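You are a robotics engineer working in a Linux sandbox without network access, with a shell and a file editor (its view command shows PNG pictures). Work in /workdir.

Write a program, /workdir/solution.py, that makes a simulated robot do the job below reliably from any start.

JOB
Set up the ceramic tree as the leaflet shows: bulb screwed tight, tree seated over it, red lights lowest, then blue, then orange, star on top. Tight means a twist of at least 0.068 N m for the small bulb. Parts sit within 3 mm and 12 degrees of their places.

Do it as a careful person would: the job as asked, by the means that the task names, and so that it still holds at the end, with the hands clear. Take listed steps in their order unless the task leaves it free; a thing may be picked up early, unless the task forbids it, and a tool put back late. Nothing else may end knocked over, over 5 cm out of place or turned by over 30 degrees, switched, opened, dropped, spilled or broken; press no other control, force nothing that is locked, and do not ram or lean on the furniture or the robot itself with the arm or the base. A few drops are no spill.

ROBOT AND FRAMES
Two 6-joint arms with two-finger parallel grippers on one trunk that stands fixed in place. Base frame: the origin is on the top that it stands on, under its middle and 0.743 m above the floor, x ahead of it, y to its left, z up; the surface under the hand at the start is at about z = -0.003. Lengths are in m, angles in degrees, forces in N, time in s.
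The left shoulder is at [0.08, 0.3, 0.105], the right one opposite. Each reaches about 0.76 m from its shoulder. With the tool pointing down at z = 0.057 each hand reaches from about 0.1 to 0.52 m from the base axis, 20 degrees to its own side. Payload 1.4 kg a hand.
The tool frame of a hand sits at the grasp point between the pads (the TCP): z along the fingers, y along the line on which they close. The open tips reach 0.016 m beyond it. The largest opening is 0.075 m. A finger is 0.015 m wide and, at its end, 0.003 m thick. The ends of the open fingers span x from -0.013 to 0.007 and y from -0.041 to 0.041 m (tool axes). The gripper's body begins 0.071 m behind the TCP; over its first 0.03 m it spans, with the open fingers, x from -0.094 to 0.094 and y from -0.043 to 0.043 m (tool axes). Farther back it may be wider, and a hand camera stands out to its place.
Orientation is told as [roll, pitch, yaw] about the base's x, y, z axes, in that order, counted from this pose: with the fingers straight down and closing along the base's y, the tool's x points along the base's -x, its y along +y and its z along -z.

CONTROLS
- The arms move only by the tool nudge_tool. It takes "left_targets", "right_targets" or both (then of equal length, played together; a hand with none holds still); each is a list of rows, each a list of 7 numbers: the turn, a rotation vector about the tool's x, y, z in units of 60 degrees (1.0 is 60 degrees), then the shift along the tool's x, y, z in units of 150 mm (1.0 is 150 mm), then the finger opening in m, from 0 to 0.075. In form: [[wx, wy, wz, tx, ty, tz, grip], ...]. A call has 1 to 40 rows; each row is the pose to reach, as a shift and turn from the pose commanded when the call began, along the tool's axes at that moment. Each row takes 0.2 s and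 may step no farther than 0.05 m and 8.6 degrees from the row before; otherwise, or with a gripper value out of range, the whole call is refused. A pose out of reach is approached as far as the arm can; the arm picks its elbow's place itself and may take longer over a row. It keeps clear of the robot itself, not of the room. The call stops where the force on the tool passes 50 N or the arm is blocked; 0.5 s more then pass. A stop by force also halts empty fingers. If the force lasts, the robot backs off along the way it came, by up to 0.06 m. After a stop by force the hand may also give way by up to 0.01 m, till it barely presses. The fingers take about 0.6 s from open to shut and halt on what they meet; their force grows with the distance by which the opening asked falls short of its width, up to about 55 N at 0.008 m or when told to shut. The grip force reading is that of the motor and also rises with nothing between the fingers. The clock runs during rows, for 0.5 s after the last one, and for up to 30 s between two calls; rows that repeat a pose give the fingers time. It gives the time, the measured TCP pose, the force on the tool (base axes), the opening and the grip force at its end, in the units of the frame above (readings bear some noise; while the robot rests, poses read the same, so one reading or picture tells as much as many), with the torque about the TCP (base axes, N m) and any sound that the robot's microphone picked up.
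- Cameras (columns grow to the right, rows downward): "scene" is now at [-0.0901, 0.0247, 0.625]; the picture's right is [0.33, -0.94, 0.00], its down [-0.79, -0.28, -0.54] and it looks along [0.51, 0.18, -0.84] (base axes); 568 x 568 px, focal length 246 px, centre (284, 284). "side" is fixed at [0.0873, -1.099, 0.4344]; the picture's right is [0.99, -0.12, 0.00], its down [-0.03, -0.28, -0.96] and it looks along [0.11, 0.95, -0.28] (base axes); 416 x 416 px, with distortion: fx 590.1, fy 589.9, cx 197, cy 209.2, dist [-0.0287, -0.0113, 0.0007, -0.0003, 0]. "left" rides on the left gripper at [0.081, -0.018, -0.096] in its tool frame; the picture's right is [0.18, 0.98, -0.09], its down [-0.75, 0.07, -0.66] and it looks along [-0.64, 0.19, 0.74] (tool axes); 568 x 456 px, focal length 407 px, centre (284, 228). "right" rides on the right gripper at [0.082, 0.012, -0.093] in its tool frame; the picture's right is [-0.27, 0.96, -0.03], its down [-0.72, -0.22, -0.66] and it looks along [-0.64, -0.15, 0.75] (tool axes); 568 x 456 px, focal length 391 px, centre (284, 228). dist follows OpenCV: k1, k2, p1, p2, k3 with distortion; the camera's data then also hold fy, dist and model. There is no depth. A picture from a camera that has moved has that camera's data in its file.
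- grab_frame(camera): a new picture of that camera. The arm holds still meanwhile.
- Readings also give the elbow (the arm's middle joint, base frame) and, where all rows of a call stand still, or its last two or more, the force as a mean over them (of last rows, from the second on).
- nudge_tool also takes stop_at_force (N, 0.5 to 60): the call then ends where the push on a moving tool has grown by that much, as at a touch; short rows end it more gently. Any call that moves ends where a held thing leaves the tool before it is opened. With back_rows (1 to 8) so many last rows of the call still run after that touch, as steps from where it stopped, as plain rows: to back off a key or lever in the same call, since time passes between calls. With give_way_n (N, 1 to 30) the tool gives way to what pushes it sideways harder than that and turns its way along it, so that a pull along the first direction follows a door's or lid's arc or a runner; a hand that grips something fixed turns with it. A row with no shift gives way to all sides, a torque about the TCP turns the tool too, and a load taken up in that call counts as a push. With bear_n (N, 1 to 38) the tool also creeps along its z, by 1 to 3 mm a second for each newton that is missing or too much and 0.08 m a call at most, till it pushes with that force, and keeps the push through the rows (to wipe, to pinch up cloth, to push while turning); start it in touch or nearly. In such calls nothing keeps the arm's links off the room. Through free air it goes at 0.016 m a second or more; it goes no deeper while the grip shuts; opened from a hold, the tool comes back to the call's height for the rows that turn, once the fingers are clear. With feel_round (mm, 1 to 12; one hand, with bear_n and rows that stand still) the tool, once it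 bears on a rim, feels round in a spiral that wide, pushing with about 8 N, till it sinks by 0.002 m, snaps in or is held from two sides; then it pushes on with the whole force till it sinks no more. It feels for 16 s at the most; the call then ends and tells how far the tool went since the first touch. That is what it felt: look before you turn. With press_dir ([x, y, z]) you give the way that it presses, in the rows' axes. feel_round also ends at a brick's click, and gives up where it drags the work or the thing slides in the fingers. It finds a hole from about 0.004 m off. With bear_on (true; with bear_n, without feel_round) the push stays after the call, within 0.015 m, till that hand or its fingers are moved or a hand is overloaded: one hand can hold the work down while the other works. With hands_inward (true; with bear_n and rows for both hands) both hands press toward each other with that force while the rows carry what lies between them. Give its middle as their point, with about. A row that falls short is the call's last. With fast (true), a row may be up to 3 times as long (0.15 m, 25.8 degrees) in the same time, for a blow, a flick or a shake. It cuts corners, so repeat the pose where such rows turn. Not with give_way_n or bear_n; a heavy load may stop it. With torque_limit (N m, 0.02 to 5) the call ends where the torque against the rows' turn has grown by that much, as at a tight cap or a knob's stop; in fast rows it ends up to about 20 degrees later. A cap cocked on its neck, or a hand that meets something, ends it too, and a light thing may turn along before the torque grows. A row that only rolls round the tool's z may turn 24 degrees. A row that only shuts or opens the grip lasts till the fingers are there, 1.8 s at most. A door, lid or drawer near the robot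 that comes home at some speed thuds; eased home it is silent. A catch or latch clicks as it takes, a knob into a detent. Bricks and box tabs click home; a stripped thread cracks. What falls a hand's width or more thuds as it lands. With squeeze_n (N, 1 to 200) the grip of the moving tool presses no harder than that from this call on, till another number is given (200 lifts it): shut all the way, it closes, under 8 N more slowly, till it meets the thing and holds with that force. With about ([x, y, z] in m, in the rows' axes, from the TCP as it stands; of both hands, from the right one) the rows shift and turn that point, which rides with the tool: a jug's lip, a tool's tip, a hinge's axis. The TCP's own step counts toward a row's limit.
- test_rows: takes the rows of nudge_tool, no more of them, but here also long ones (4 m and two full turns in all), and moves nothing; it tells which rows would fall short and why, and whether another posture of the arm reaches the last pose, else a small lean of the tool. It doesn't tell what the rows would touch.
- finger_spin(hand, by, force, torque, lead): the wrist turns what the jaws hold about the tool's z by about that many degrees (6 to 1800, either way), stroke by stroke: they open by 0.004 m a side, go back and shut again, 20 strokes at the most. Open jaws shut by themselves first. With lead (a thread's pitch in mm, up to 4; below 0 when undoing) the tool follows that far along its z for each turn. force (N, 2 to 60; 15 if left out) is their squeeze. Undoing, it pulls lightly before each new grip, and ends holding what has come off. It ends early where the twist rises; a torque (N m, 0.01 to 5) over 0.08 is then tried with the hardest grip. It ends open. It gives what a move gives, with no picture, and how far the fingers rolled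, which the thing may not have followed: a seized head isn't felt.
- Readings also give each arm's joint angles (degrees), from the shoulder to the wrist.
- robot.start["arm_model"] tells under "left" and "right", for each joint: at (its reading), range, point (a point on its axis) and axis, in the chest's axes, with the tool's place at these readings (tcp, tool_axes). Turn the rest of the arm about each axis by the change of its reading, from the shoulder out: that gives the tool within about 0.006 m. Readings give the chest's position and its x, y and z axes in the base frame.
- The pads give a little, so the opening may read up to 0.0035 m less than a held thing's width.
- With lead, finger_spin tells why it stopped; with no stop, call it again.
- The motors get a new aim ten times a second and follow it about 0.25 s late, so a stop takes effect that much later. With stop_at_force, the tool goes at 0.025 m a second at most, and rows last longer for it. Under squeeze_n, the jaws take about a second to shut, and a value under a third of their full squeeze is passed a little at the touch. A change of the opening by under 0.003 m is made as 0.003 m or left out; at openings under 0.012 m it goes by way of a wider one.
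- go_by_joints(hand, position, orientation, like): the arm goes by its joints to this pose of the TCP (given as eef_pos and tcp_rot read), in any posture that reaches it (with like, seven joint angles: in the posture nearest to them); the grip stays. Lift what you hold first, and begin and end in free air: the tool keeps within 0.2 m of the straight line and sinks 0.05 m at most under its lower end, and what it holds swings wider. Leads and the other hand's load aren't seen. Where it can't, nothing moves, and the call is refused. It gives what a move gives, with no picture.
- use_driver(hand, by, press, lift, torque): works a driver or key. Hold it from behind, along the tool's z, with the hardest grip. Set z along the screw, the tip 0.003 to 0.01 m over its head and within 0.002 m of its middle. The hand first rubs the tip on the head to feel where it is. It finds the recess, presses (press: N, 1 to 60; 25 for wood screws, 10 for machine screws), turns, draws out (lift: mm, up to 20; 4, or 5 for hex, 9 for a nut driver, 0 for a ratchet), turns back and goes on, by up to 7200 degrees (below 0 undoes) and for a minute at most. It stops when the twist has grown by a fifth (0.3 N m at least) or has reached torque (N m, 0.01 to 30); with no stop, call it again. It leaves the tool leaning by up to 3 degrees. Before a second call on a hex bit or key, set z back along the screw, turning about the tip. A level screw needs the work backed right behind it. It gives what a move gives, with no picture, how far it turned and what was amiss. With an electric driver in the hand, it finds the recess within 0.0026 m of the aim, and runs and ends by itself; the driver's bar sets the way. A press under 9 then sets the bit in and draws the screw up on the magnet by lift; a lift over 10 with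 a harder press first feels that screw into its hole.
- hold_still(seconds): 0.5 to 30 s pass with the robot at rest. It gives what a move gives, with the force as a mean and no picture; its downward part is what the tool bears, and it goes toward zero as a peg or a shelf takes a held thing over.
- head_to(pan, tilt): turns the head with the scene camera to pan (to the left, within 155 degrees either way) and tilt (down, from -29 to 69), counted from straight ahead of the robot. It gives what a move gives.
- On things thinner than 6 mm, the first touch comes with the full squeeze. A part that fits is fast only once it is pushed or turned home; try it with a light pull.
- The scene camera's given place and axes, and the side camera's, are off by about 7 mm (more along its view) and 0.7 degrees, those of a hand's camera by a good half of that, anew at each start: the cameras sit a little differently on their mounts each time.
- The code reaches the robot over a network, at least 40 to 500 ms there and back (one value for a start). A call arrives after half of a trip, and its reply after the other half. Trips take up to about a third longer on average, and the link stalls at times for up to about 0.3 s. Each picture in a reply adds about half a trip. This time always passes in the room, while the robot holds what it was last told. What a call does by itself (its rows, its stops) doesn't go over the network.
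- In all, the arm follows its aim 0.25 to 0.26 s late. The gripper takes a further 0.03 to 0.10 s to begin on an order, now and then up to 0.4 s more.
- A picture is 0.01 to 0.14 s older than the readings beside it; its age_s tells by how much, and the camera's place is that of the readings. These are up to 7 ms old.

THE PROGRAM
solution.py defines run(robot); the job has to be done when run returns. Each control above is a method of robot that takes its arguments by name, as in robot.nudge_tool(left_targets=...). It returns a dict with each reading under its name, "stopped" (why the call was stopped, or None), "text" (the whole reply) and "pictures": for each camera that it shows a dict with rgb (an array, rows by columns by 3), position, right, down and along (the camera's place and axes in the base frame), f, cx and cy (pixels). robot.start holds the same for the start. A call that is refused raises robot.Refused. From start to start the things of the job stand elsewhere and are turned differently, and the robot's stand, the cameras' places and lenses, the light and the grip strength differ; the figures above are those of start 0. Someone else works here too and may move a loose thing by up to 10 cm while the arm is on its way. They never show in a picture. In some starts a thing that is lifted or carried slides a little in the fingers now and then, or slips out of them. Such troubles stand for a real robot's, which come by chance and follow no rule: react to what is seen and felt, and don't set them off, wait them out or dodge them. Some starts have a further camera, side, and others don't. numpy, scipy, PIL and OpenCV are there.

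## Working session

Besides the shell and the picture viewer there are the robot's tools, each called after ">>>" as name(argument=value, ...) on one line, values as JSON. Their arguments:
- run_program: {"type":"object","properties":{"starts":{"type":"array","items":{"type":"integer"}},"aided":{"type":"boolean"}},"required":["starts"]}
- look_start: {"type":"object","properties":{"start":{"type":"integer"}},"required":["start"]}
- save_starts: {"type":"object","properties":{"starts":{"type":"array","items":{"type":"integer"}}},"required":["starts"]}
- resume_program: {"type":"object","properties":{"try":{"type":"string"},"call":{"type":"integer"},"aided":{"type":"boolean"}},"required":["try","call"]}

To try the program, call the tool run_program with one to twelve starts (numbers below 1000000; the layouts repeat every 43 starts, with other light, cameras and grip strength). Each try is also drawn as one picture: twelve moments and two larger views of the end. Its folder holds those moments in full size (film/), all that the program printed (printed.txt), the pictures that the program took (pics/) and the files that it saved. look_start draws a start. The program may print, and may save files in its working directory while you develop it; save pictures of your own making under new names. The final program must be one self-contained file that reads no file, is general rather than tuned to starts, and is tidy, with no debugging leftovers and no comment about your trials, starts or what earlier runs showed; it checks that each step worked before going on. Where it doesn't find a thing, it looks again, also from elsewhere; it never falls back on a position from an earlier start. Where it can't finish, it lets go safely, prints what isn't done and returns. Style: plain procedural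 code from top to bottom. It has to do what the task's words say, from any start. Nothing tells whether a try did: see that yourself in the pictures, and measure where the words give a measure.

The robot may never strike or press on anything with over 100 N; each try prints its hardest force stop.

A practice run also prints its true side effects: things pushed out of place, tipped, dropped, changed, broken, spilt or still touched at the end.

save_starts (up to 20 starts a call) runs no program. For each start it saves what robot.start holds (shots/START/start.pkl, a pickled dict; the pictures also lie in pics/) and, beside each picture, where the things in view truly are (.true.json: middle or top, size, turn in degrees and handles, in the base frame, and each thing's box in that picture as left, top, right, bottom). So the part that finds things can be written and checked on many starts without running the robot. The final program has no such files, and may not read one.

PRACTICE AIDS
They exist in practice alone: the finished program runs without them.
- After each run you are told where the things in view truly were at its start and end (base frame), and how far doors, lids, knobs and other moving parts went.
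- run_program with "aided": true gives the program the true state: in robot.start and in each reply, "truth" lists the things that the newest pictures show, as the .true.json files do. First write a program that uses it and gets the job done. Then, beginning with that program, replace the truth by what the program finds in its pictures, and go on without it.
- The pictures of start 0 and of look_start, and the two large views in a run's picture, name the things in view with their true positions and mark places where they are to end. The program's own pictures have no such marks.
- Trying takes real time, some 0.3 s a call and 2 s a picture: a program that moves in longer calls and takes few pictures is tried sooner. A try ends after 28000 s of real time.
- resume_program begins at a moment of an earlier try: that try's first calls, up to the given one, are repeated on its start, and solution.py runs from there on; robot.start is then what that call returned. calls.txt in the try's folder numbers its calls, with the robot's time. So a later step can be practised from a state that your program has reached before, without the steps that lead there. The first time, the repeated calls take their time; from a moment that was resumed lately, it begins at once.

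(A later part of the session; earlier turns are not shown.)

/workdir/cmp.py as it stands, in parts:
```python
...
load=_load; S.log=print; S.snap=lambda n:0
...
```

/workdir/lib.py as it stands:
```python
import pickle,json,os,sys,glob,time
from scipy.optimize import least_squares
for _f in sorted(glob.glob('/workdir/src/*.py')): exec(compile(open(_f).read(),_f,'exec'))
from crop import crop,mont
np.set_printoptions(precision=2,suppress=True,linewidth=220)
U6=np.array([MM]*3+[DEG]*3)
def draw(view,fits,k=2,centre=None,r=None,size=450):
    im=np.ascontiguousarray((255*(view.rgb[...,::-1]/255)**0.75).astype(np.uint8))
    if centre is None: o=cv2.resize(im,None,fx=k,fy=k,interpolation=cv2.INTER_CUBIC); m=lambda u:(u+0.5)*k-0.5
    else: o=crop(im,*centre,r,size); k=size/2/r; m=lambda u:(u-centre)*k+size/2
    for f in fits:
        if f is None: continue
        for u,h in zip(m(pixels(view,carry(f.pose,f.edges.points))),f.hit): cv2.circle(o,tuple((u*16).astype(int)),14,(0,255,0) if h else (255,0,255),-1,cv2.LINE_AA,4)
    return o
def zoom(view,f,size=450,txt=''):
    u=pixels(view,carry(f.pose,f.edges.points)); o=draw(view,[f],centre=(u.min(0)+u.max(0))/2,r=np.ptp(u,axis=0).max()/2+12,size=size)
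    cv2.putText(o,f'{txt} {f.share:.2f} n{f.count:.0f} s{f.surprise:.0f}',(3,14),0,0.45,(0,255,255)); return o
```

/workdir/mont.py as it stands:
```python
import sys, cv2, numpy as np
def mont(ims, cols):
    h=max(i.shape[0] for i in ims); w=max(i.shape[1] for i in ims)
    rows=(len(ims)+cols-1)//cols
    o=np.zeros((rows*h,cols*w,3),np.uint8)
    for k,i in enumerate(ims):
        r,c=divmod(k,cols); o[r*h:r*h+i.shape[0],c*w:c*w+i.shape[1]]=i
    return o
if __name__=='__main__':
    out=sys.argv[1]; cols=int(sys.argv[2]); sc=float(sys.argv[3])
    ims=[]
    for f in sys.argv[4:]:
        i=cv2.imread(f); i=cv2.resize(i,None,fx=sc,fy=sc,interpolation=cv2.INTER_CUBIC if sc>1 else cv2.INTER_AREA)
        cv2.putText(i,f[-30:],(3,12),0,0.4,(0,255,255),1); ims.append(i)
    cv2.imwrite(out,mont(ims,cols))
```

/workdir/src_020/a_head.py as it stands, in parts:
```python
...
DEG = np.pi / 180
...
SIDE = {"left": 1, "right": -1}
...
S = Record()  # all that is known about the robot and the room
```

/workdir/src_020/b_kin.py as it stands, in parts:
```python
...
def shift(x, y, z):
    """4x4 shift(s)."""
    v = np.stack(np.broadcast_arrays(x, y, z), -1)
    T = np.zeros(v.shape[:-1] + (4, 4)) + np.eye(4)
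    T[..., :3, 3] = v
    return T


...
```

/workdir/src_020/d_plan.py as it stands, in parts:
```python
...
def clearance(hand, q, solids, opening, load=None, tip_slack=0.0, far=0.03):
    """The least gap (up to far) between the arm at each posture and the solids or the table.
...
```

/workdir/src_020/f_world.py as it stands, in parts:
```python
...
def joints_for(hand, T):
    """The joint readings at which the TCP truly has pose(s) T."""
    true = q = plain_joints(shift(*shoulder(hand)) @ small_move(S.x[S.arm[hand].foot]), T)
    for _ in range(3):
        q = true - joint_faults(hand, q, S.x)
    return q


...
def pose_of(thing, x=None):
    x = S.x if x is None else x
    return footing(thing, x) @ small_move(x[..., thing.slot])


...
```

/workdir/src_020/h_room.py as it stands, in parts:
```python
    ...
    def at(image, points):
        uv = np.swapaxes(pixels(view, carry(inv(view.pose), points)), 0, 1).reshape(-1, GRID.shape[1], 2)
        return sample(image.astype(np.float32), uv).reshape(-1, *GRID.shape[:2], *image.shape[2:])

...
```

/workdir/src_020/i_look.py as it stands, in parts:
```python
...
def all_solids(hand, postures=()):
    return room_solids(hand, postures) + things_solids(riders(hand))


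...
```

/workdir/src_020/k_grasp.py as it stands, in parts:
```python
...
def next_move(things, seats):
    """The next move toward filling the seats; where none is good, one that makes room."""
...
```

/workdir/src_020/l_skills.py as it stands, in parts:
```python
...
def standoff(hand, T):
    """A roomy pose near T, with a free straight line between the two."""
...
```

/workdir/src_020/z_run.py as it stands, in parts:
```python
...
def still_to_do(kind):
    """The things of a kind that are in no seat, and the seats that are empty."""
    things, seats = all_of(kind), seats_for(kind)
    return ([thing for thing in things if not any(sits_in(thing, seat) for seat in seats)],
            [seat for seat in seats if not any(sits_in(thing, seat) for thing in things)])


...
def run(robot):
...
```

```bash
cd /workdir && cat cmp.py && ls runs/020_start1 | grep -v '^v' | tr '\n' ' ' && python mont.py view/a.png 3 0.6 runs/020_start1/v17[3-9].jpg runs/020_start1/v18[01].jpg
```

```text
# compare the last snapshot of each run with the true start places (rigid alignment)
from lib import *
exec(open('dev_rec.py').read().split('_take=take_picture')[0])
load=_load; S.log=print; S.snap=lambda n:0
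CZ={'star':30.8,'bulb':26.6,'tree':93.5,'base':21.5,'board':7.6}
def truth_of(n):
    tr={}
    for f in glob.glob(f'shots/{n%43}/pics/*.true.json'):
        for t in json.load(open(f))['things']: tr[tuple(t['centre'])]=t
    return list(tr.values())
if __name__=='__main__':
  for d in sorted(glob.glob(f'runs/{sys.argv[1]}*')):
    sn=sorted(glob.glob(d+'/snap*'))
    if not sn: print(d,'no snap'); continue
    _load(sn[0]); tr=truth_of(int(d.split('start')[1])); C=np.array([t['centre'] for t in tr])
    P=np.array([spot_on(t,(0,0,CZ.get(t.kind,19.4))) for t in S.things]); j=length(P[None]-C[:,None]).argmin(1); ok=length(P[j]-C)<0.025
    r=least_squares(lambda v:(carry(small_move(v),P[j[ok]])-C[ok]).ravel()/MM,np.zeros(6),loss='soft_l1'); e=length(carry(small_move(r.x),P[j])-C)/MM
    s=[t['size'][2]/.187 for t in tr if t['name']=='ceramic tree']
    print(d[5:],'missing',missing(),'tilt',r.x[3:5]/DEG,'s',(size()/np.array(s)).round(3),'err',e.round().astype(int).tolist(),'bottles',len(S.bottles))
calls.txt film film.png log.txt pics printed.txt rec.bin snap_0016.pkl snap_0089.pkl snap_0097.pkl snap_0145.pkl snap_0165.pkl snap_0207.pkl snap_0341.pkl snap_0402.pkl snap_0421.pkl snap_0451.pkl snap_0503.pkl snap_0553.pkl snap_0556.pkl snap_0564.pkl snap_0572.pkl snap_0579.pkl snap_0586.pkl snap_0593.pkl snap_0600.pkl solution.py 
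```

View /workdir/runs/020_start1/film.png

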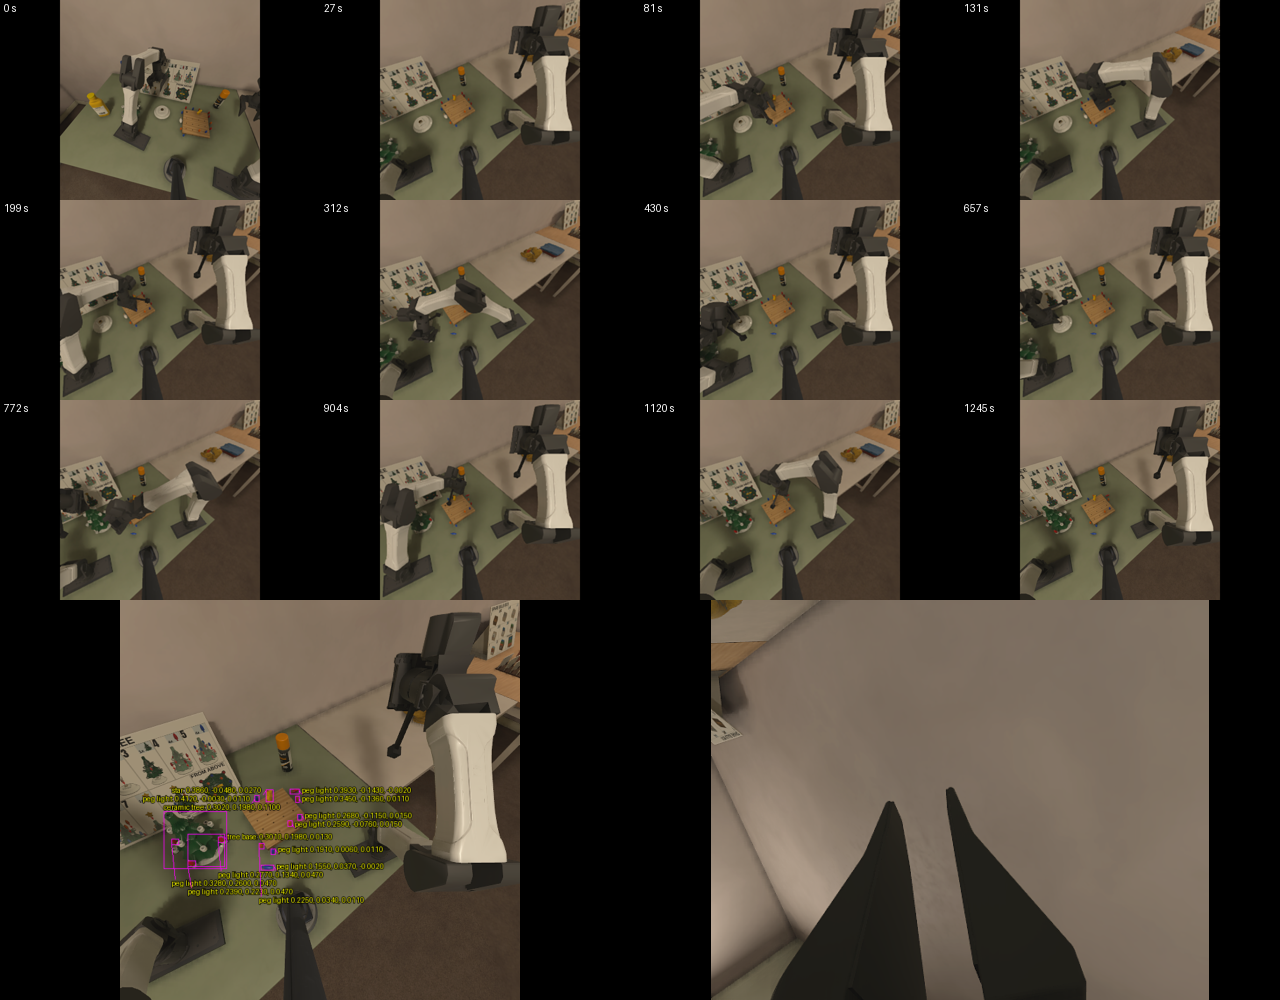

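```bash
cd /workdir && cat > t13.py <<'EOF'
from cmp import *
import lib
load('runs/020_start1/snap_0556.pkl')
t=[t for t in S.things if t.number==30][0]
for h in SIDE: print(h,(S.arm[h].joints/DEG).round(),S.arm[h].busy,S.arm[h].opening,S.arm[h].grip)
loose,seats=still_to_do('red')
m=next_move(loose,seats); print(m.cost,m.hand)
hand=m.hand
G=shift(0,0,.022)@pose_of(t)@m.hold
q=joints_for(hand,standoff(hand,G)); print((q/DEG).round(), standoff(hand,G)[:3,3],G[:3,3], G[:3,2])
sol=all_solids(hand,[S.arm['left'].joints]); arm=S.arm[hand]
print(clearance(hand,np.array([arm.joints,q]),sol,max(arm.opening,arm.grip)))
print('self',clearance(hand,np.array([arm.joints,q]),[],max(arm.opening,arm.grip)))
for s in sol:
    g=clearance(hand,q,[s],max(arm.opening,arm.grip))
    if g<0.025: print(s[0],s[1].round(3),g)
print(S.bottles)
EOF
python t13.py; cat src/b_kin.py | sed -n 50,136p
```

```text
left [ 26. -40.  99.  50.   1.  -0.] [] 0.0176 0.01798645794420766
right [-24. -40. 100.  50.   1.  -0.] [] 0.0211 0.021986300466641878
3.93087190169853 right
[  7.  18. 116.  44. -32.  95.] [ 0.38 -0.14  0.04] [ 0.39 -0.16  0.03] [-0.02  0.5  -0.86]
[0.03 0.01]
self [0.03 0.03]
rod [ 0.53 -0.17  0.1 ] [0.02]
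rod [ 0.14 -0.41  0.1 ] [0.01]
box [ 0.31 -0.05 -0.  ] [0.02]
rod [ 0.34 -0.14  0.01] [0.01]
rod [ 0.34 -0.14  0.01] [0.01]
rod [ 0.39 -0.15 -0.  ] [0.02]
rod [ 0.39 -0.15 -0.  ] [0.02]
[array([ 0.53, -0.17, -0.01]), array([ 0.52,  0.65, -0.01]), array([ 0.12,  0.57, -0.01]), array([ 0.14, -0.41, -0.01]), array([ 0.19, -0.55, -0.01]), array([ 0.24, -0.67, -0.01]), array([ 0.21, -0.61, -0.01]), array([ 0.61, -0.18, -0.01])]


def scaled(T, factor):
    """The move(s) T with the shift made longer by a factor."""
    return shift(*np.moveaxis(T[..., :3, 3] * (np.asarray(factor)[..., None] - 1), -1, 0)) @ T


def point_of(T, point):
    return carry(T, [point])[..., 0, :]


def heading(v):
    return np.arctan2(v[..., 1], v[..., 0])


def length(v):
    return np.linalg.norm(v, axis=-1)


def angle_between(a, b):
    return np.arccos(np.clip((unit(a) * unit(b)).sum(-1), -1, 1))


def doubt_of(mm, degrees, frame=np.eye(4)):
    """The covariance of a small move that has these spreads in the given frame."""
    A = move_size(frame @ small_move(np.eye(6) * 1e-6) @ inv(frame)).T / 1e-6
    return A @ np.diag(np.r_[np.ones(3) * mm * MM, np.ones(3) * degrees * DEG] ** 2) @ A.T


# ---------------------------------------------------------------- the arms
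# Joint angles are kept in radians, with the same signs for both arms.

TOOL = shift(0.044, 0, 0.1663)  # from the wrist's centre to the TCP
LOWEST = np.array([-145, -88, 2, -88, -84, -118]) * DEG
HIGHEST = np.array([145, 118, 175, 88, 84, 118]) * DEG


def shoulder(hand):
    return np.array([0.06, 0.3 * SIDE[hand], 0.105])


def plain_links(foot, q):
    """The frames of the six links and of the TCP, for a faultless arm whose shoulder has the frame foot."""
    frames = [foot @ turn(2, q[..., 0])]
    steps = [((0.02, 0, 0), 1), ((0, 0, 0.264), 1), ((-0.06, 0, 0.245), 1), ((0, 0, 0.074), 0), ((0, 0, 0), 2)]
    for j, (offset, axis) in enumerate(steps):
        frames.append(frames[-1] @ shift(*offset) @ turn(axis, q[..., j + 1]))
    return frames + [frames[-1] @ TOOL]


def plain_joints(foot, T):
    """The joint angles that put a faultless arm's TCP at pose(s) T; NaN where it is out of reach."""
    T = inv(foot) @ T
    wrist = (T @ inv(TOOL))[..., :3, 3]
    yaw = heading(wrist)
    M = turn(2, -yaw) @ T
    lean = -np.arcsin(np.clip(M[..., 1, 2], -1, 1))
    roll = np.arctan2(M[..., 1, 0], M[..., 1, 1])
    pitch = np.arctan2(M[..., 0, 2], M[..., 2, 2]) % (2 * np.pi)
    x = np.hypot(wrist[..., 0], wrist[..., 1]) - 0.02 - 0.074 * np.sin(pitch)
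    z = wrist[..., 2] - 0.074 * np.cos(pitch)
    upper, fore = 0.264, np.hypot(0.06, 0.245)
    c = (x * x + z * z - upper ** 2 - fore ** 2) / (2 * upper * fore)
    bend = np.arccos(np.where(np.abs(c) <= 1, c, np.nan))
    lift = np.arctan2(x, z) - np.arctan2(fore * np.sin(bend), upper + fore * np.cos(bend))
    elbow = bend + np.arctan2(0.06, 0.245)
    return np.stack([yaw, lift, elbow, pitch - lift - elbow, lean, roll], -1)


def levers(q):
    """How far the TCP sinks for a radian of each joint."""
    fore, pitch = q[..., 1] + q[..., 2], q[..., 1] + q[..., 2] + q[..., 3]
    x, y, z = np.moveaxis((turn(0, q[..., 4]) @ turn(2, q[..., 5]) @ TOOL)[..., :3, 3], -1, 0)
    wrist = x * np.cos(pitch) + (0.074 + z) * np.sin(pitch)
    elbow = wrist + 0.245 * np.sin(fore) - 0.06 * np.cos(fore)
    roll = -TOOL[0, 3] * np.sin(q[..., 5]) * np.sin(pitch) - x * np.sin(q[..., 4]) * np.cos(pitch)
    return np.stack([0 * x, elbow + 0.264 * np.sin(q[..., 1]), elbow, wrist, -y * np.cos(pitch), roll], -1)


def joint_loads(q, weight=0.0):
    """The torque on each joint, in N m, from the arm's own weight and from one that it holds."""
    fore, pitch = q[..., 1] + q[..., 2], q[..., 1] + q[..., 2] + q[..., 3]
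    wrist = (1.0 + 0.67 * np.cos(q[..., 4])) * np.sin(pitch) - 0.23 * np.cos(pitch)
    elbow = wrist + 4.7 * np.sin(fore) - 1.4 * np.cos(fore)
    lift, lean = elbow + 8.25 * np.sin(q[..., 1]), 0.67 * np.sin(q[..., 4]) * np.cos(pitch)
    return np.stack([0 * lift, lift, elbow, wrist, lean, 0 * lift], -1) + (weight * levers(q) if weight else 0)
```

```bash
cd /workdir && cat src/h_room.py; for d in runs/020*; do grep -h bottles $d/log.txt | cut -c1-250; done; python mont.py view/a.png 3 0.62 runs/020_start1/v00[167].jpg runs/020_start12/v00[167].jpg
```

```text
# ---------------------------------------------------------------- finding the big things with the head camera

GRID = np.stack(np.mgrid[-0.1:0.85:0.006, -0.7:0.8:0.006, :1], -1)[:, :, 0]  # places all over the table
CARD = turn(1, 28 * DEG)  # the leaflet leans back from its lower edge
LEAFLET = [part(carry(CARD, oblong(210, 148.5, 0, 8)[:, [2, 0, 1]] + (0, 0, 151)), "white", reverse=0.6, solid=False)]


def on_table(mm, degrees):
    """The doubt about a thing that stands flat."""
    return doubt_of(np.array([mm, mm, 0.1]), np.array([0.05, 0.05, degrees]))


def disc(radius):
    return cv2.getStructuringElement(cv2.MORPH_ELLIPSE, (2 * int(radius) + 1,) * 2)


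def from_above(view, image, height):
    """A picture laid out over GRID at a height above the table."""
    points = carry(inv(view.pose), GRID + UP * (table_height() + height))
    return sample(image.astype(np.float32), pixels(view, points))


def at_height(view, uv, height):
    """The points that pixels show, if they lie at this height above the table."""
    eye, ray = view.pose[:3, 3], rays(view, uv) @ view.pose[:3, :3].T
    return eye + ray * (table_height() + height - eye[2]) / np.minimum(ray[..., 2:], -0.05)


def best_places(score, count):
    tops = np.argwhere(score >= ndimage.maximum_filter(score, 15))
    return [GRID[i, j] for i, j in sorted(tops, key=lambda at: -score[tuple(at)])[:count]]


def blob_score(view, colour, height, inner, outer):
    """How much a disc about each place stands out, on all sides, from what is round it."""
    image = cv2.GaussianBlur(from_above(view, view.log @ STANDS_OUT[colour], height), (0, 0), 1)
    score = 0
    for a in np.arange(16) * np.pi / 8:
        within, beyond = (ndimage.shift(image, np.array([np.cos(a), np.sin(a)]) * r / 0.006, order=0, mode="nearest")
                          for r in (inner, outer))
        score = score + (within - beyond) / (np.abs(within - beyond) + 0.12)
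    return score * (1 - from_above(view, covered(view, hiders(view)), height))


def best_fit(view, parts, anchors, doubt, thing=None):
    """Of several poses on the table, the one from which the shape fits the picture best: (fit, pose)."""
    others = hiders(view, thing)
    fits = [fit_shape(view, parts, as_seen(view, shift(0, 0, table_height()) @ T), doubt, others) for T in anchors]
    fit = max(filter(None, fits), key=lambda f: f.count * f.share ** 2, default=None)
    if fit is None:
        return None, None
    T = view.pose @ scaled(fit.pose, size())
    return fit, shift(*at_height(view, pixels(view, fit.pose[:3, 3]), 0)[:2], 0) @ turn(2, heading(T[:, 0]))


def table_colour(view):
    near = (length(GRID - (0.25, 0, 0)) < 0.3) & (from_above(view, covered(view, hiders(view)), 0) == 0)
    return np.median(from_above(view, view.log, 0)[near], axis=0)


def tree_guesses(view):
    """Places and turns at which bright spots lie like the tree's cups round something dark or green."""
    free = 1 - covered(view, hiders(view))
    spots = cv2.morphologyEx(view.log @ np.float32(STANDS_OUT["white"]), cv2.MORPH_TOPHAT, disc(5))
    spots = np.clip(cv2.dilate(cv2.GaussianBlur(spots, (0, 0), 1), disc(1)), 0, 0.6) * free
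    green = np.clip((view.log - table_colour(view)) @ STANDS_OUT["green"], 0, 0.5) * free
    body = sum(cv2.GaussianBlur(from_above(view, green, z), (0, 0), 3) for z in (0.02, 0.06, 0.1))
    if S.leaflet is not None:
        body *= from_above(view, covered(view, [(LEAFLET, inv(view.pose) @ S.leaflet, 0)]), 0) == 0
    scores = np.zeros((12,) + body.shape)
    for cups in CUPS.values():
        level = from_above(view, spots, cups[0][2] * MM * size())
        for k, score in enumerate(scores):
            for cup in carry(turn(2, k * 7.5 * DEG), cups) * MM * size():
                score += ndimage.shift(level, -cup[:2] / 0.006, order=0) * body
    return [shift(*at) @ turn(2, yaw * DEG) for at in best_places(scores.max(0), 5) for yaw in range(0, 90, 15)]


def find_big(view, thing):
    """Looks for the base, the board or the tree all over the table."""
    if thing.kind == "base":
        yaw = heading(pose_of(thing)[:, 0])
        guesses = [shift(*at) @ turn(2, yaw) for at in best_places(blob_score(view, "white", 0.012, 0.045, 0.078), 6)]
    elif thing.kind == "board":
        guesses = [shift(*at) @ turn(2, yaw * DEG) for yaw in range(0, 360, 18)
                   for at in best_places(blob_score(view, "wood", 0.012, 0.065, 0.145), 2)]
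    else:
        guesses = tree_guesses(view)
    fit, T = best_fit(view, SHAPES[thing.kind], guesses, on_table(16, 7) + doubt_of(np.array([0, 0, 12]), 0.5))
    S.log("find_big", thing.kind, fit and fit.share, fit and T[:2, 3] / MM)  # DEV
    if fit is not None and fit.share > (0.45 if thing.kind == "tree" else 0.55):
        set_pose(thing, None, T, on_table(15, 5))
        track(view, thing)
        thing.sure = False
        S.bottles = [foot for foot in S.bottles if gap_at(foot, solids_of(thing)) > 0.025]


def find_leaflet(view):
    """The pose of the middle of the leaflet's lower edge, or None."""
    ink = cv2.morphologyEx(view.log.mean(-1), cv2.MORPH_BLACKHAT, disc(4)) > 0.3
    ink = ink & (cv2.dilate(covered(view, hiders(view)), disc(4)) == 0)
    guesses = []
    for at in best_places(ndimage.gaussian_filter(from_above(view, ink, 0.15), 12, mode="constant"), 2):
        places = GRID[length(GRID - at + 0.07 * unit(at)) < 0.26]
        for yaw in np.arange(-60, 61, 3) * DEG:
            T = shift(0, 0, table_height()) @ turn(2, yaw)
            edges = outline(view, LEAFLET, inv(view.pose) @ shift(*places.mean(0)) @ T, spacing=14)
            if len(edges.points) > 8:
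                uv = pixels(view, carry(inv(view.pose), carry(T, edges.points)[:, None] + places))
                score = edge_strength(view, edges, uv, 2.5).mean(0)
                guesses.append((score.max(), shift(*places[score.argmax()]) @ turn(2, yaw)))
    guesses = [T for _, T in sorted(guesses, key=lambda guess: -guess[0])[:8]]
    parts = [part(LEAFLET[0].corners / MM / size(), "white", reverse=0.6, solid=False)]
    fit, T = best_fit(view, parts, guesses, on_table(12, 2) + doubt_of(np.array([0, 0, 8]), 1))
    S.fits.append(("leaflet", fit))  # DEV
    return shift(0, 0, table_height()) @ T if fit is not None and fit.share > 0.45 else None


def find_bottles(view):
    """Adds the feet of other things that stand on the table to those known."""
    shapes = hiders(view)
    if S.leaflet is not None:
        shapes.append((LEAFLET, inv(view.pose) @ S.leaflet, 0))
    foreign = 1 - cv2.dilate(covered(view, shapes), disc(2))
    for ground in (table_colour(view), np.log(cv2.medianBlur(np.uint8(view.rgb), 91) + 14.0)):
        off = cv2.GaussianBlur(view.log, (0, 0), 1) - ground
        light = off.mean(-1)
        tint = length(off - light[..., None]) / (0.08 + 0.07 * np.abs(light))
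        foreign = np.minimum(foreign, np.clip(np.max([tint, light / 0.27, -light / 0.8], axis=0) * 2 - 1.3, 0, 1))
    feet = GRID.reshape(-1, 1, 3) + UP * table_height()
    away = unit((feet - view.pose[:3, 3]) * (1, 1, 0))
    across, column = np.cross(UP, away), feet + UP * np.linspace(0.01, 0.11, 6)[:, None]

    def at(image, points):
        uv = np.swapaxes(pixels(view, carry(inv(view.pose), points)), 0, 1).reshape(-1, GRID.shape[1], 2)
        return sample(image.astype(np.float32), uv).reshape(-1, *GRID.shape[:2], *image.shape[2:])

    def side(radius):
        inner, outer = (at(view.log, column + across * (radius + step)) for step in (-0.006, 0.006))
        return np.minimum(length(inner - outer) / 0.35, 1).mean(0)

    sides = np.max([np.sqrt(side(r) * side(-r)) for r in (0.02, 0.027, 0.034, 0.042, 0.05)], axis=0)
    body = np.mean([at(foreign, column + across * r).mean(0) for r in (-0.012, 0, 0.012)], axis=0)
    before = at(foreign, feet - away * np.array([0.045, 0.06, 0.075])[:, None]).mean(0)
    score = sides * body * (1 - before) * (length(GRID) > 0.25)
    score *= gap_at(feet[:, 0], things_solids()).reshape(score.shape) > 0.08
    for hand in SIDE:
        score *= length((GRID - shoulder(hand))[..., :2]) > 0.13
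    if S.leaflet is not None:
        score *= carry(inv(S.leaflet), GRID)[..., 0] < 0.2
    for foot in best_places(score, 6):
        near = [length((foot - other)[:2]) < 0.04 for other in S.bottles]
        if score[length(GRID - foot) < 1e-6][0] > 0.42 and not any(near):
            S.bottles.append(foot + UP * table_height())

34 81s p13 leaflet moved [4.0,3.4,-2.1] bottles [[53.4,-16.6,-0.7],[51.7,65.2,-0.7],[11.7,57.3,-0.7],[14.0,-40.8,-0.7],[18.8,-55.3,-0.7],[24.2,-67.3,-0.7],[21.2,-60.7,-0.7],[60.6,-18.5,-0.7]]
29 51s p13 leaflet moved [-1.9,-4.3,-2.0] bottles []
32 62s p13 leaflet moved [6.7,3.5,-2.1] bottles [[62.5,37.9,-0.7],[49.1,60.8,-0.7]]
31 63s p13 leaflet moved [-2.8,-1.2,1.2] bottles [[15.0,-55.0,-0.4],[21.7,-55.5,-0.4],[25.3,-67.1,-0.4],[24.1,-60.4,-0.4]]
30 54s p13 leaflet moved [10.1,0.1,1.5] bottles [[60.2,27.4,-0.3]]
34 66s p13 leaflet moved [-1.4,5.0,-1.7] bottles [[18.3,55.5,-0.7],[-10.6,28.7,-0.7]]
```

View /workdir/view/a.png

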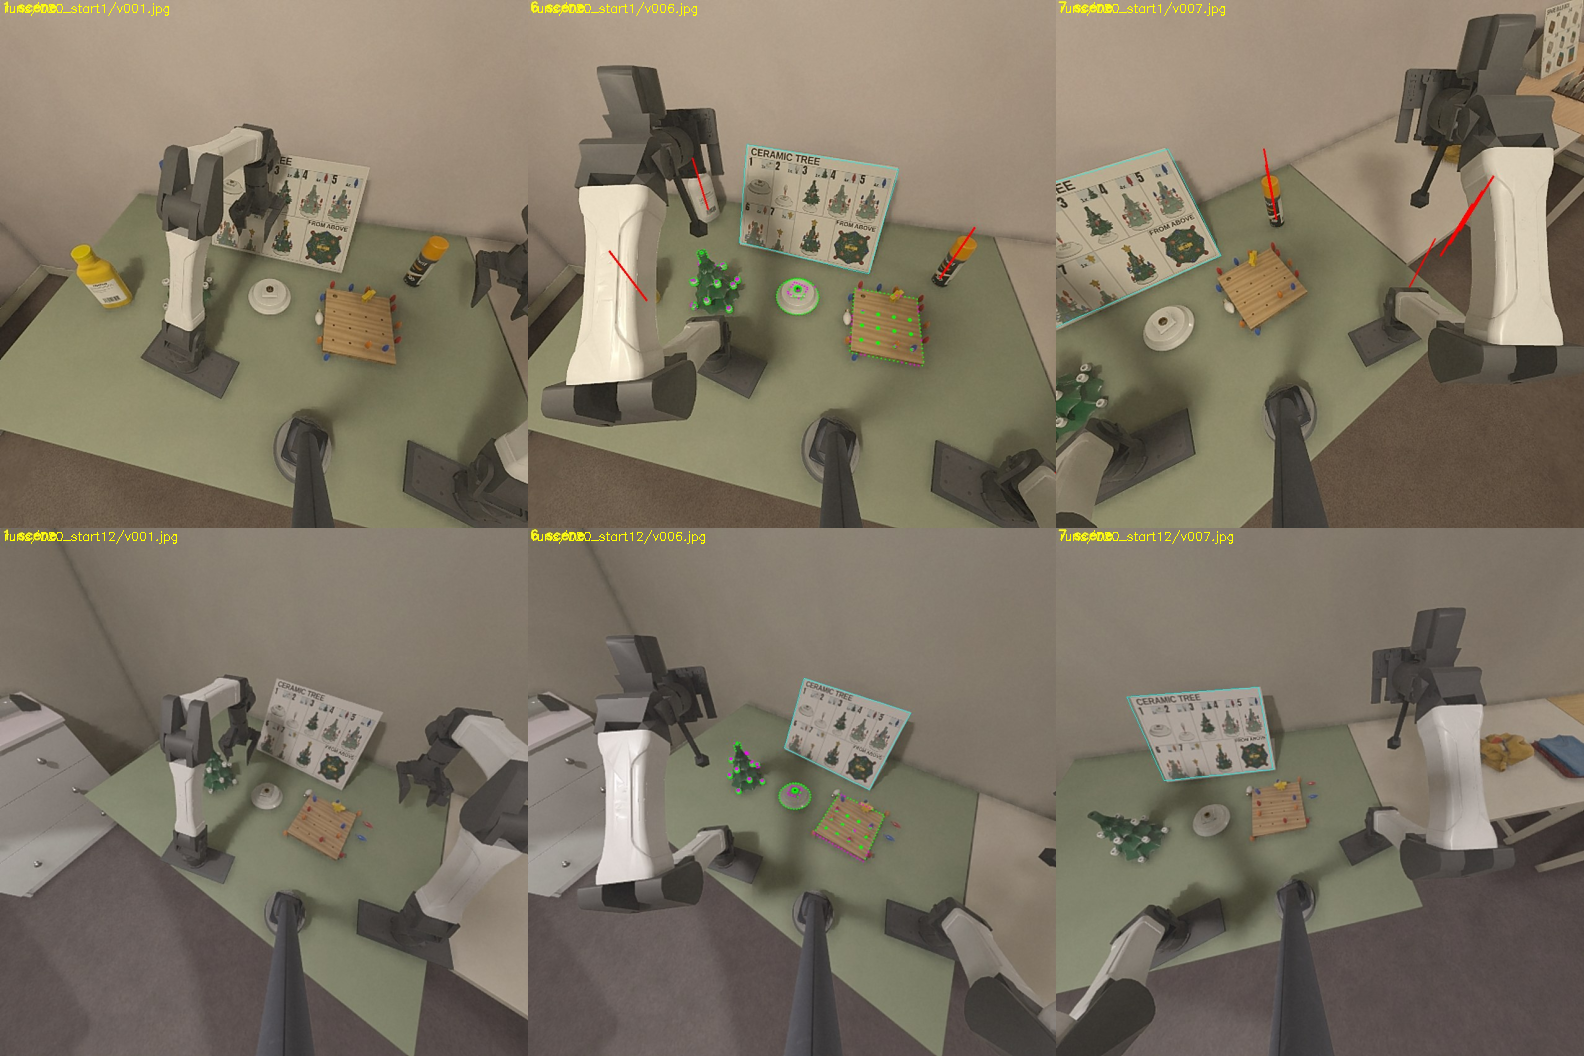

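```bash
cd /workdir && for s in 12 28 9; do echo == $s; grep -v SNAP runs/020_start$s/log.txt | grep -B6 -A8 -E 'TROUBLE' | cut -c1-150; done; cat t3.py
```

```text
== 12
49 96s p22 found red 33 0.497 [True, True, None] [363.5,-184.4,-1.5] tilt 88
49 96s p22 found red 34 2.32 [True, None, True] [342.0,5.1,-3.0] tilt 0
49 96s p22 found orange 35 20 [True, True, None] [269.7,-106.8,-3.0] tilt 0
49 96s p22 found bulb 50 0 [True, True, False] [389.9,29.7,12.1] tilt 102
52 112s p23 found blue 51 0 [True, None, True, None] [405.5,-88.1,-7.9] tilt 0
52 112s p23 move bulb 50 left None cost 8.76 lean -180
61 128s p26 TROUBLE the bulb is not seen where it was
69 144s p29 check_on bulb 50 0 3
69 144s p29 lost bulb 50
74 155s p31 found bulb 53 0 [True, True] [389.8,78.8,-0.3] tilt 84
74 155s p31 move bulb 53 left None cost 7.24 lean -90
84 170s p35 take bulb 53 miss [0.4,-0.0,0.4,0.3,0.5,-0.0]
85 172s p35   width 20.7 22.3 force 14.6
95 185s p39   bring bulb 8 [0.0,0.8,0.4] slip [0.6,-0.9,0.2,-0.6,-0.7,0.2] [0.5,1.2,-0.7] 
97 187s p40   bring bulb 1.5 [0.7,0.4,0.3] slip [0.7,-1.1,0.3,-0.7,-0.8,0.2] [0.6,0.6,0.5] 
--
535 830s p178 take blue 6 miss [0.5,0.7,-1.1,-0.6,0.2,-0.1]
536 832s p178   width 12.1 12.5 force 16.3
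553 858s p186   bring blue 15 [0.2,-0.2,-0.8] slip [-1.5,0.7,-0.2,0.9,2.4,0.0] [0.6,1.7,-0.3] 
556 861s p188   bring blue 8 [0.2,0.3,-1.6] slip [-1.5,0.6,-0.2,0.8,2.5,0.2] [-2.1,-1.9,1.1] 
561 865s p190   bring blue 1.5 [0.4,0.5,-6.6] slip [-1.5,0.6,-0.1,0.7,2.5,0.5] [-2.2,-3.4,3.0] 
566 870s p192   bring blue 1.5 [0.5,0.5,-6.4] slip [-1.5,0.5,-0.2,0.6,2.5,0.8] [-3.7,-1.7,4.5] 
566 870s p192 TROUBLE the blue does not go into its place
568 876s p192 move blue 6 right ('blue', 2) cost 0.285 lean -72
583 898s p199   bring blue 15 [-0.6,0.5,-1.4] slip [-1.7,-2.3,0.5,-1.7,2.8,-0.3] [-0.1,1.8,0.5] 
587 902s p201   bring blue 8 [0.6,-0.2,-0.9] slip [-1.8,-2.2,0.5,-1.6,2.9,-0.4] [-1.0,0.9,1.0] 
590 904s p203   bring blue 1.5 [-0.1,0.2,-0.2] slip [-1.8,-2.2,0.5,-1.6,2.9,-0.4] [1.2,0.8,-0.3] 
597 912s p207 put blue [0.1,0.1,-0.1,-0.7,0.4,0.3]
597 912s p207 move blue 9 left ('blue', 1) cost 1.77 lean -40
613 940s p211 take blue 9 miss [-0.1,0.2,1.1,0.2,-0.2,0.9]
614 942s p211   width 12 12.5 force 19.7
== 28
134 355s p49   bring bulb 10 [1.4,-0.9,0.7] slip [-0.6,-0.0,0.0,-0.1,-0.3,0.1] [0.6,-3.6,-0.5] 
136 357s p50   bring bulb 10 [0.4,-0.2,0.2] slip [-0.6,-0.0,-0.0,-0.0,-0.3,0.1] [0.0,-0.2,0.5] 
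137 359s p50 !! nudge_tool None right hand out of reach, approached as far as the arm can: row 2 (row 2: the arm would meet the robot's body; short by
139 359s p51   bring bulb 4 [-0.1,-0.3,-2.1] slip [-0.6,-0.0,-0.0,0.0,-0.3,0.0] [-0.2,0.0,0.0] 
143 364s p52   bring bulb 0 [-1.0,0.4,-1.3] slip [-0.2,-1.5,-1.3,-1.6,-1.0,0.1] [-0.4,1.3,2.4] 
144 365s p52 !! nudge_tool None right hand out of reach, approached as far as the arm can: row 1 (row 1: the arm would meet the robot's body; short by
145 366s p52 TROUBLE the right hand was stopped
147 371s p52 move bulb 210 right ('bulb', 0) cost 0 lean -53
148 373s p52 no watch no place to look from
154 379s p55   bring bulb 10 [-0.3,-0.3,1.4] slip [0.3,-1.6,-1.4,-1.4,-1.8,0.2] [-0.1,1.6,-0.2] 
158 384s p56   bring bulb 4 [-0.6,-1.9,-3.6] slip [0.4,-1.5,-1.4,-1.4,-1.9,0.2] [0.2,2.4,0.9] 
162 388s p57   bring bulb 4 [-0.6,-1.8,-1.2] slip [0.4,-1.5,-1.4,-1.3,-1.9,0.2] [-0.3,0.3,0.0] 
166 392s p58   bring bulb 0 [-0.3,0.2,-1.3] slip [0.3,-1.5,-2.7,-2.4,-1.9,0.2] [-1.0,3.4,3.9] 
172 403s p60 put bulb [-0.2,0.2,1.2,-0.3,0.3,0.2]
197 448s p63     [2.3,-1.5,5.1] [0.6,-0.4,1.9,-0.1,-0.2,-0.2]
--
907 1545s p297 take orange 40 miss [-0.1,-0.2,-0.0,0.2,-0.0,0.3]
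908 1547s p297   width 13.2 13.5 force 14.7
920 1564s p301   bring orange 15 [2.0,1.2,-0.4] slip [0.2,0.8,0.0,0.5,0.2,0.0] [0.5,-0.1,0.2] 
922 1566s p302   bring orange 15 [0.7,0.4,0.4] slip [0.2,0.9,0.1,0.6,0.2,0.0] [-0.3,-1.6,-0.8] 
926 1570s p303   bring orange 8 [-0.2,-0.2,-2.6] slip [0.2,1.0,0.2,0.8,0.2,0.1] [2.3,-0.6,1.8] 
930 1574s p304   bring orange 8 [-0.2,-0.1,-2.6] slip [0.2,1.1,0.3,0.9,0.2,0.0] [1.9,1.3,1.5] 
930 1574s p304 TROUBLE the orange does not go into its place
932 1579s p304 move orange 40 right ('orange', 3) cost 1.03 lean 71
944 1592s p311   bring orange 15 [0.0,-0.0,0.4] slip [0.3,0.3,-1.2,1.6,0.7,0.5] [1.0,0.4,0.2] 
947 1594s p313   bring orange 8 [-0.3,-0.1,-0.8] slip [0.3,0.3,-1.2,1.6,0.7,0.4] [-1.5,-0.8,0.5] 
952 1599s p315   bring orange 1.5 [-0.1,0.0,-2.3] slip [0.3,0.2,-1.2,1.5,0.7,0.3] [-1.3,0.6,1.2] 
957 1604s p317   bring orange 1.5 [-0.1,-0.0,-2.4] slip [0.3,0.2,-1.1,1.4,0.7,0.3] [0.7,-0.7,0.5] 
957 1604s p317 TROUBLE the orange does not go into its place
959 1609s p317 move orange 40 right ('orange', 3) cost 0.612 lean 71
973 1627s p324   bring orange 15 [-3.1,-2.3,-1.2] slip [0.4,0.1,-1.1,1.2,0.6,-0.4] [1.2,0.6,0.8] 
977 1631s p326   bring orange 15 [0.4,-0.3,0.6] slip [0.4,0.1,-1.2,1.2,0.6,-0.5] [1.2,0.6,-0.4] 
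980 1633s p328   bring orange 8 [-0.5,-0.3,-0.4] slip [0.4,-0.0,-1.1,1.0,0.5,-0.5] [1.9,0.8,0.0] 
983 1636s p330   bring orange 1.5 [-0.3,-0.6,0.7] slip [0.4,-0.0,-1.1,1.0,0.5,-0.5] [3.1,0.3,2.8] 
990 1644s p334 put orange [-0.2,-0.1,0.6,0.5,0.0,0.4]
990 1644s p334 move orange 39 left None cost 5.45 lean 110
1005 1678s p338 take orange 39 miss [1.1,-0.8,0.2,-0.6,-0.8,-0.2]
== 9
515 840s p174 take blue 24 miss [0.0,-0.2,-0.3,0.2,-0.3,0.4]
516 841s p174   width 13 13.3 force 16.6
526 856s p178   bring blue 15 [-0.2,-0.4,0.5] slip [4.4,-0.1,6.3,0.8,-1.9,-4.0] [-0.7,-0.3,1.4] 
528 858s p179   bring blue 8 [-1.4,-0.2,-1.2] slip [4.5,-0.1,6.5,0.8,-1.9,-3.6] [-0.7,-1.2,0.9] 
532 862s p180   bring blue 1.5 [-2.3,-0.3,-3.1] slip [4.6,-0.1,6.6,0.8,-1.9,-3.2] [-0.9,1.3,5.6] 
536 866s p181   bring blue 1.5 [-3.0,-0.2,-2.8] slip [4.5,-0.1,6.5,0.7,-1.7,-3.7] [-1.8,1.0,6.1] 
536 866s p181 TROUBLE the blue does not go into its place
538 871s p181 move blue 24 left ('blue', 3) cost 1.56 lean 11
551 888s p188   bring blue 15 [-0.2,-0.3,0.2] slip [2.9,-1.0,1.0,-0.1,-1.3,-5.3] [-0.2,-1.2,0.4] 
554 891s p190   bring blue 8 [-0.1,-0.3,-0.4] slip [3.0,-0.9,1.0,-0.1,-1.5,-5.2] [-0.5,1.0,0.2] 
557 893s p192   bring blue 1.5 [-0.3,0.3,-1.5] slip [3.0,-1.0,0.9,-0.1,-1.7,-5.0] [0.3,-0.3,1.8] 
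564 901s p196 put blue [0.6,-0.8,-0.1,-2.5,-0.0,-1.3]
564 901s p196 move blue 52 right None cost 4.47 lean 90
577 935s p200 take blue 52 miss [-0.7,0.3,-0.9,0.1,1.1,0.1]
578 937s p200   width 13.2 13.3 force 16.9
--
743 1198s p267 take orange 36 miss [0.8,-0.3,0.8,0.1,-0.0,-0.4]
744 1200s p267   width 12.7 13.3 force 16.8
754 1218s p271   bring orange 15 [-0.4,-0.1,-0.9] slip [-0.0,0.2,0.4,0.1,0.1,-0.3] [2.4,0.9,-0.1] 
757 1221s p272   bring orange 8 [0.1,0.6,-1.4] slip [0.2,0.8,2.9,-1.0,-1.2,-0.8] [1.6,0.3,0.6] 
761 1226s p273   bring orange 1.5 [0.1,0.5,-3.7] slip [0.1,0.9,3.0,-1.2,-1.2,-0.8] [-0.4,-0.4,0.0] 
765 1231s p274   bring orange 1.5 [0.0,0.7,-3.7] slip [0.1,1.0,3.2,-1.3,-1.2,-0.8] [-1.5,-1.0,0.7] 
765 1231s p274 TROUBLE the orange does not go into its place
767 1236s p274 put aside orange [386.0,-196.0,15.5] 2.8
776 1266s p276 check_on orange 36 2 2
776 1266s p276 move orange 47 left ('orange', 2) cost 3.66 lean -70
789 1289s p280 take orange 47 miss [0.0,-1.2,-0.4,-0.4,0.7,0.4]
790 1291s p280   width 12.7 13.3 force 16.1
808 1319s p288   bring orange 15 [0.2,0.4,0.9] slip [-1.2,-0.3,0.1,1.3,-0.2,0.6] [-1.4,-1.7,0.9] 
811 1322s p290   bring orange 8 [-0.1,0.5,-0.7] slip [-1.3,0.2,0.4,3.2,-0.0,0.8] [-2.0,-1.4,0.9] 
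814 1325s p292   bring orange 1.5 [-0.6,-0.6,0.4] slip [-1.3,0.2,0.6,3.4,0.0,1.0] [1.0,0.7,0.8] 
from rp import *
import types
def setup(n):
    st=pickle.load(open(f'shots/{n}/start.pkl','rb'))
    R=types.SimpleNamespace(start=st,grab_frame=lambda camera:st,Refused=KeyError); S.fits=[]; S.log=lambda *a:0
    begin(R); note(st); v=take_picture('scene')
    cache=f'/tmp/lm{n}.pkl'
    if os.path.exists(cache):
        S.leaflet,A,S.x=pickle.load(open(cache,'rb'))
        for t,a in zip(S.things,A): t.anchor=a
    else:
        S.leaflet=find_leaflet(v)
        for t in S.things: find_big(v,t)
        for t in truth_of(n):
            if t['name']=='ceramic tree': set_pose(the('tree'),None,shift(*t['centre'][:2],0),0.0)
        pickle.dump((S.leaflet,[t.anchor for t in S.things],S.x),open(cache,'wb'))
    return st,v
if __name__=='__main__':
  ims=[]
  for n in range(30):
    if n==22: continue
    st,v=setup(n); S.dbg=[]; find_bottles(v); B=S.bottles; im=gam(st['pictures']['scene'])
    for b in B: cv2.line(im,*[tuple(u) for u in (pixels(v,carry(inv(v.pose),[b,b+UP*.2]))).astype(int).tolist()],(0,0,255),3)
    for b,c in S.dbg:
        if c>0.17: cv2.putText(im,'%d'%(c*100),tuple((pixels(v,point_of(inv(v.pose),b))+(-10,22)).astype(int).tolist()),0,0.7,(0,255,255),2)
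    if 0: cv2.polylines(im,[(pixels(v,carry(inv(v.pose)@S.leaflet,LEAFLET[0].corners))).astype(np.int32)],True,(255,255,0))
    im=im[100:460].copy(); cv2.putText(im,str(n),(5,25),0,0.9,(0,255,255),2); ims.append(cv2.resize(im,None,fx=.62,fy=.62,interpolation=cv2.INTER_AREA))
  ims.append(ims[0]*0)
  cv2.imwrite('view/a.png',np.vstack([np.hstack(ims[i:i+5]) for i in range(0,30,5)]))
```

```bash
cd /workdir && cat > cr.py <<'EOF'
# cr.py COLS HALF ZOOM run:pic ... : crops of overlays round the fingertips (or picture centre)
import sys,cv2,numpy as np,json,os
cols,half,z=int(sys.argv[1]),int(sys.argv[2]),float(sys.argv[3]); ims=[]
for a in sys.argv[4:]:
    p=a.split(':'); run=p[0] if p[0] else run
    im=cv2.imread('runs/%s/v%03d.jpg'%(run,int(p[1]))); c=(426,300)
    if os.path.exists('runs/%s/at.txt'%run):
        c={int(l.split()[0]):tuple(int(float(x)*1.5) for x in l.split()[1:]) for l in open('runs/%s/at.txt'%run)}.get(int(p[1]),c)
    if len(p)>2: c=int(p[2]),int(p[3])
    im=cv2.getRectSubPix(im,(2*half,2*half),c); im=cv2.resize(im,None,fx=z,fy=z,interpolation=cv2.INTER_CUBIC)
    cv2.putText(im,run[4:]+' '+p[1],(3,16),0,0.55,(0,255,255),1); ims.append(im)
while len(ims)%cols: ims.append(ims[0]*0)
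cv2.imwrite('view/a.png',np.vstack([np.hstack(ims[i:i+cols]) for i in range(0,len(ims),cols)]))
EOF
python cr.py 4 150 1.25 020_start1:31 :32 020_start12:185 :186 :189 :190 020_start28:302 :303 020_start9:178 :180 :271 :273
```

```text
(no output)
```

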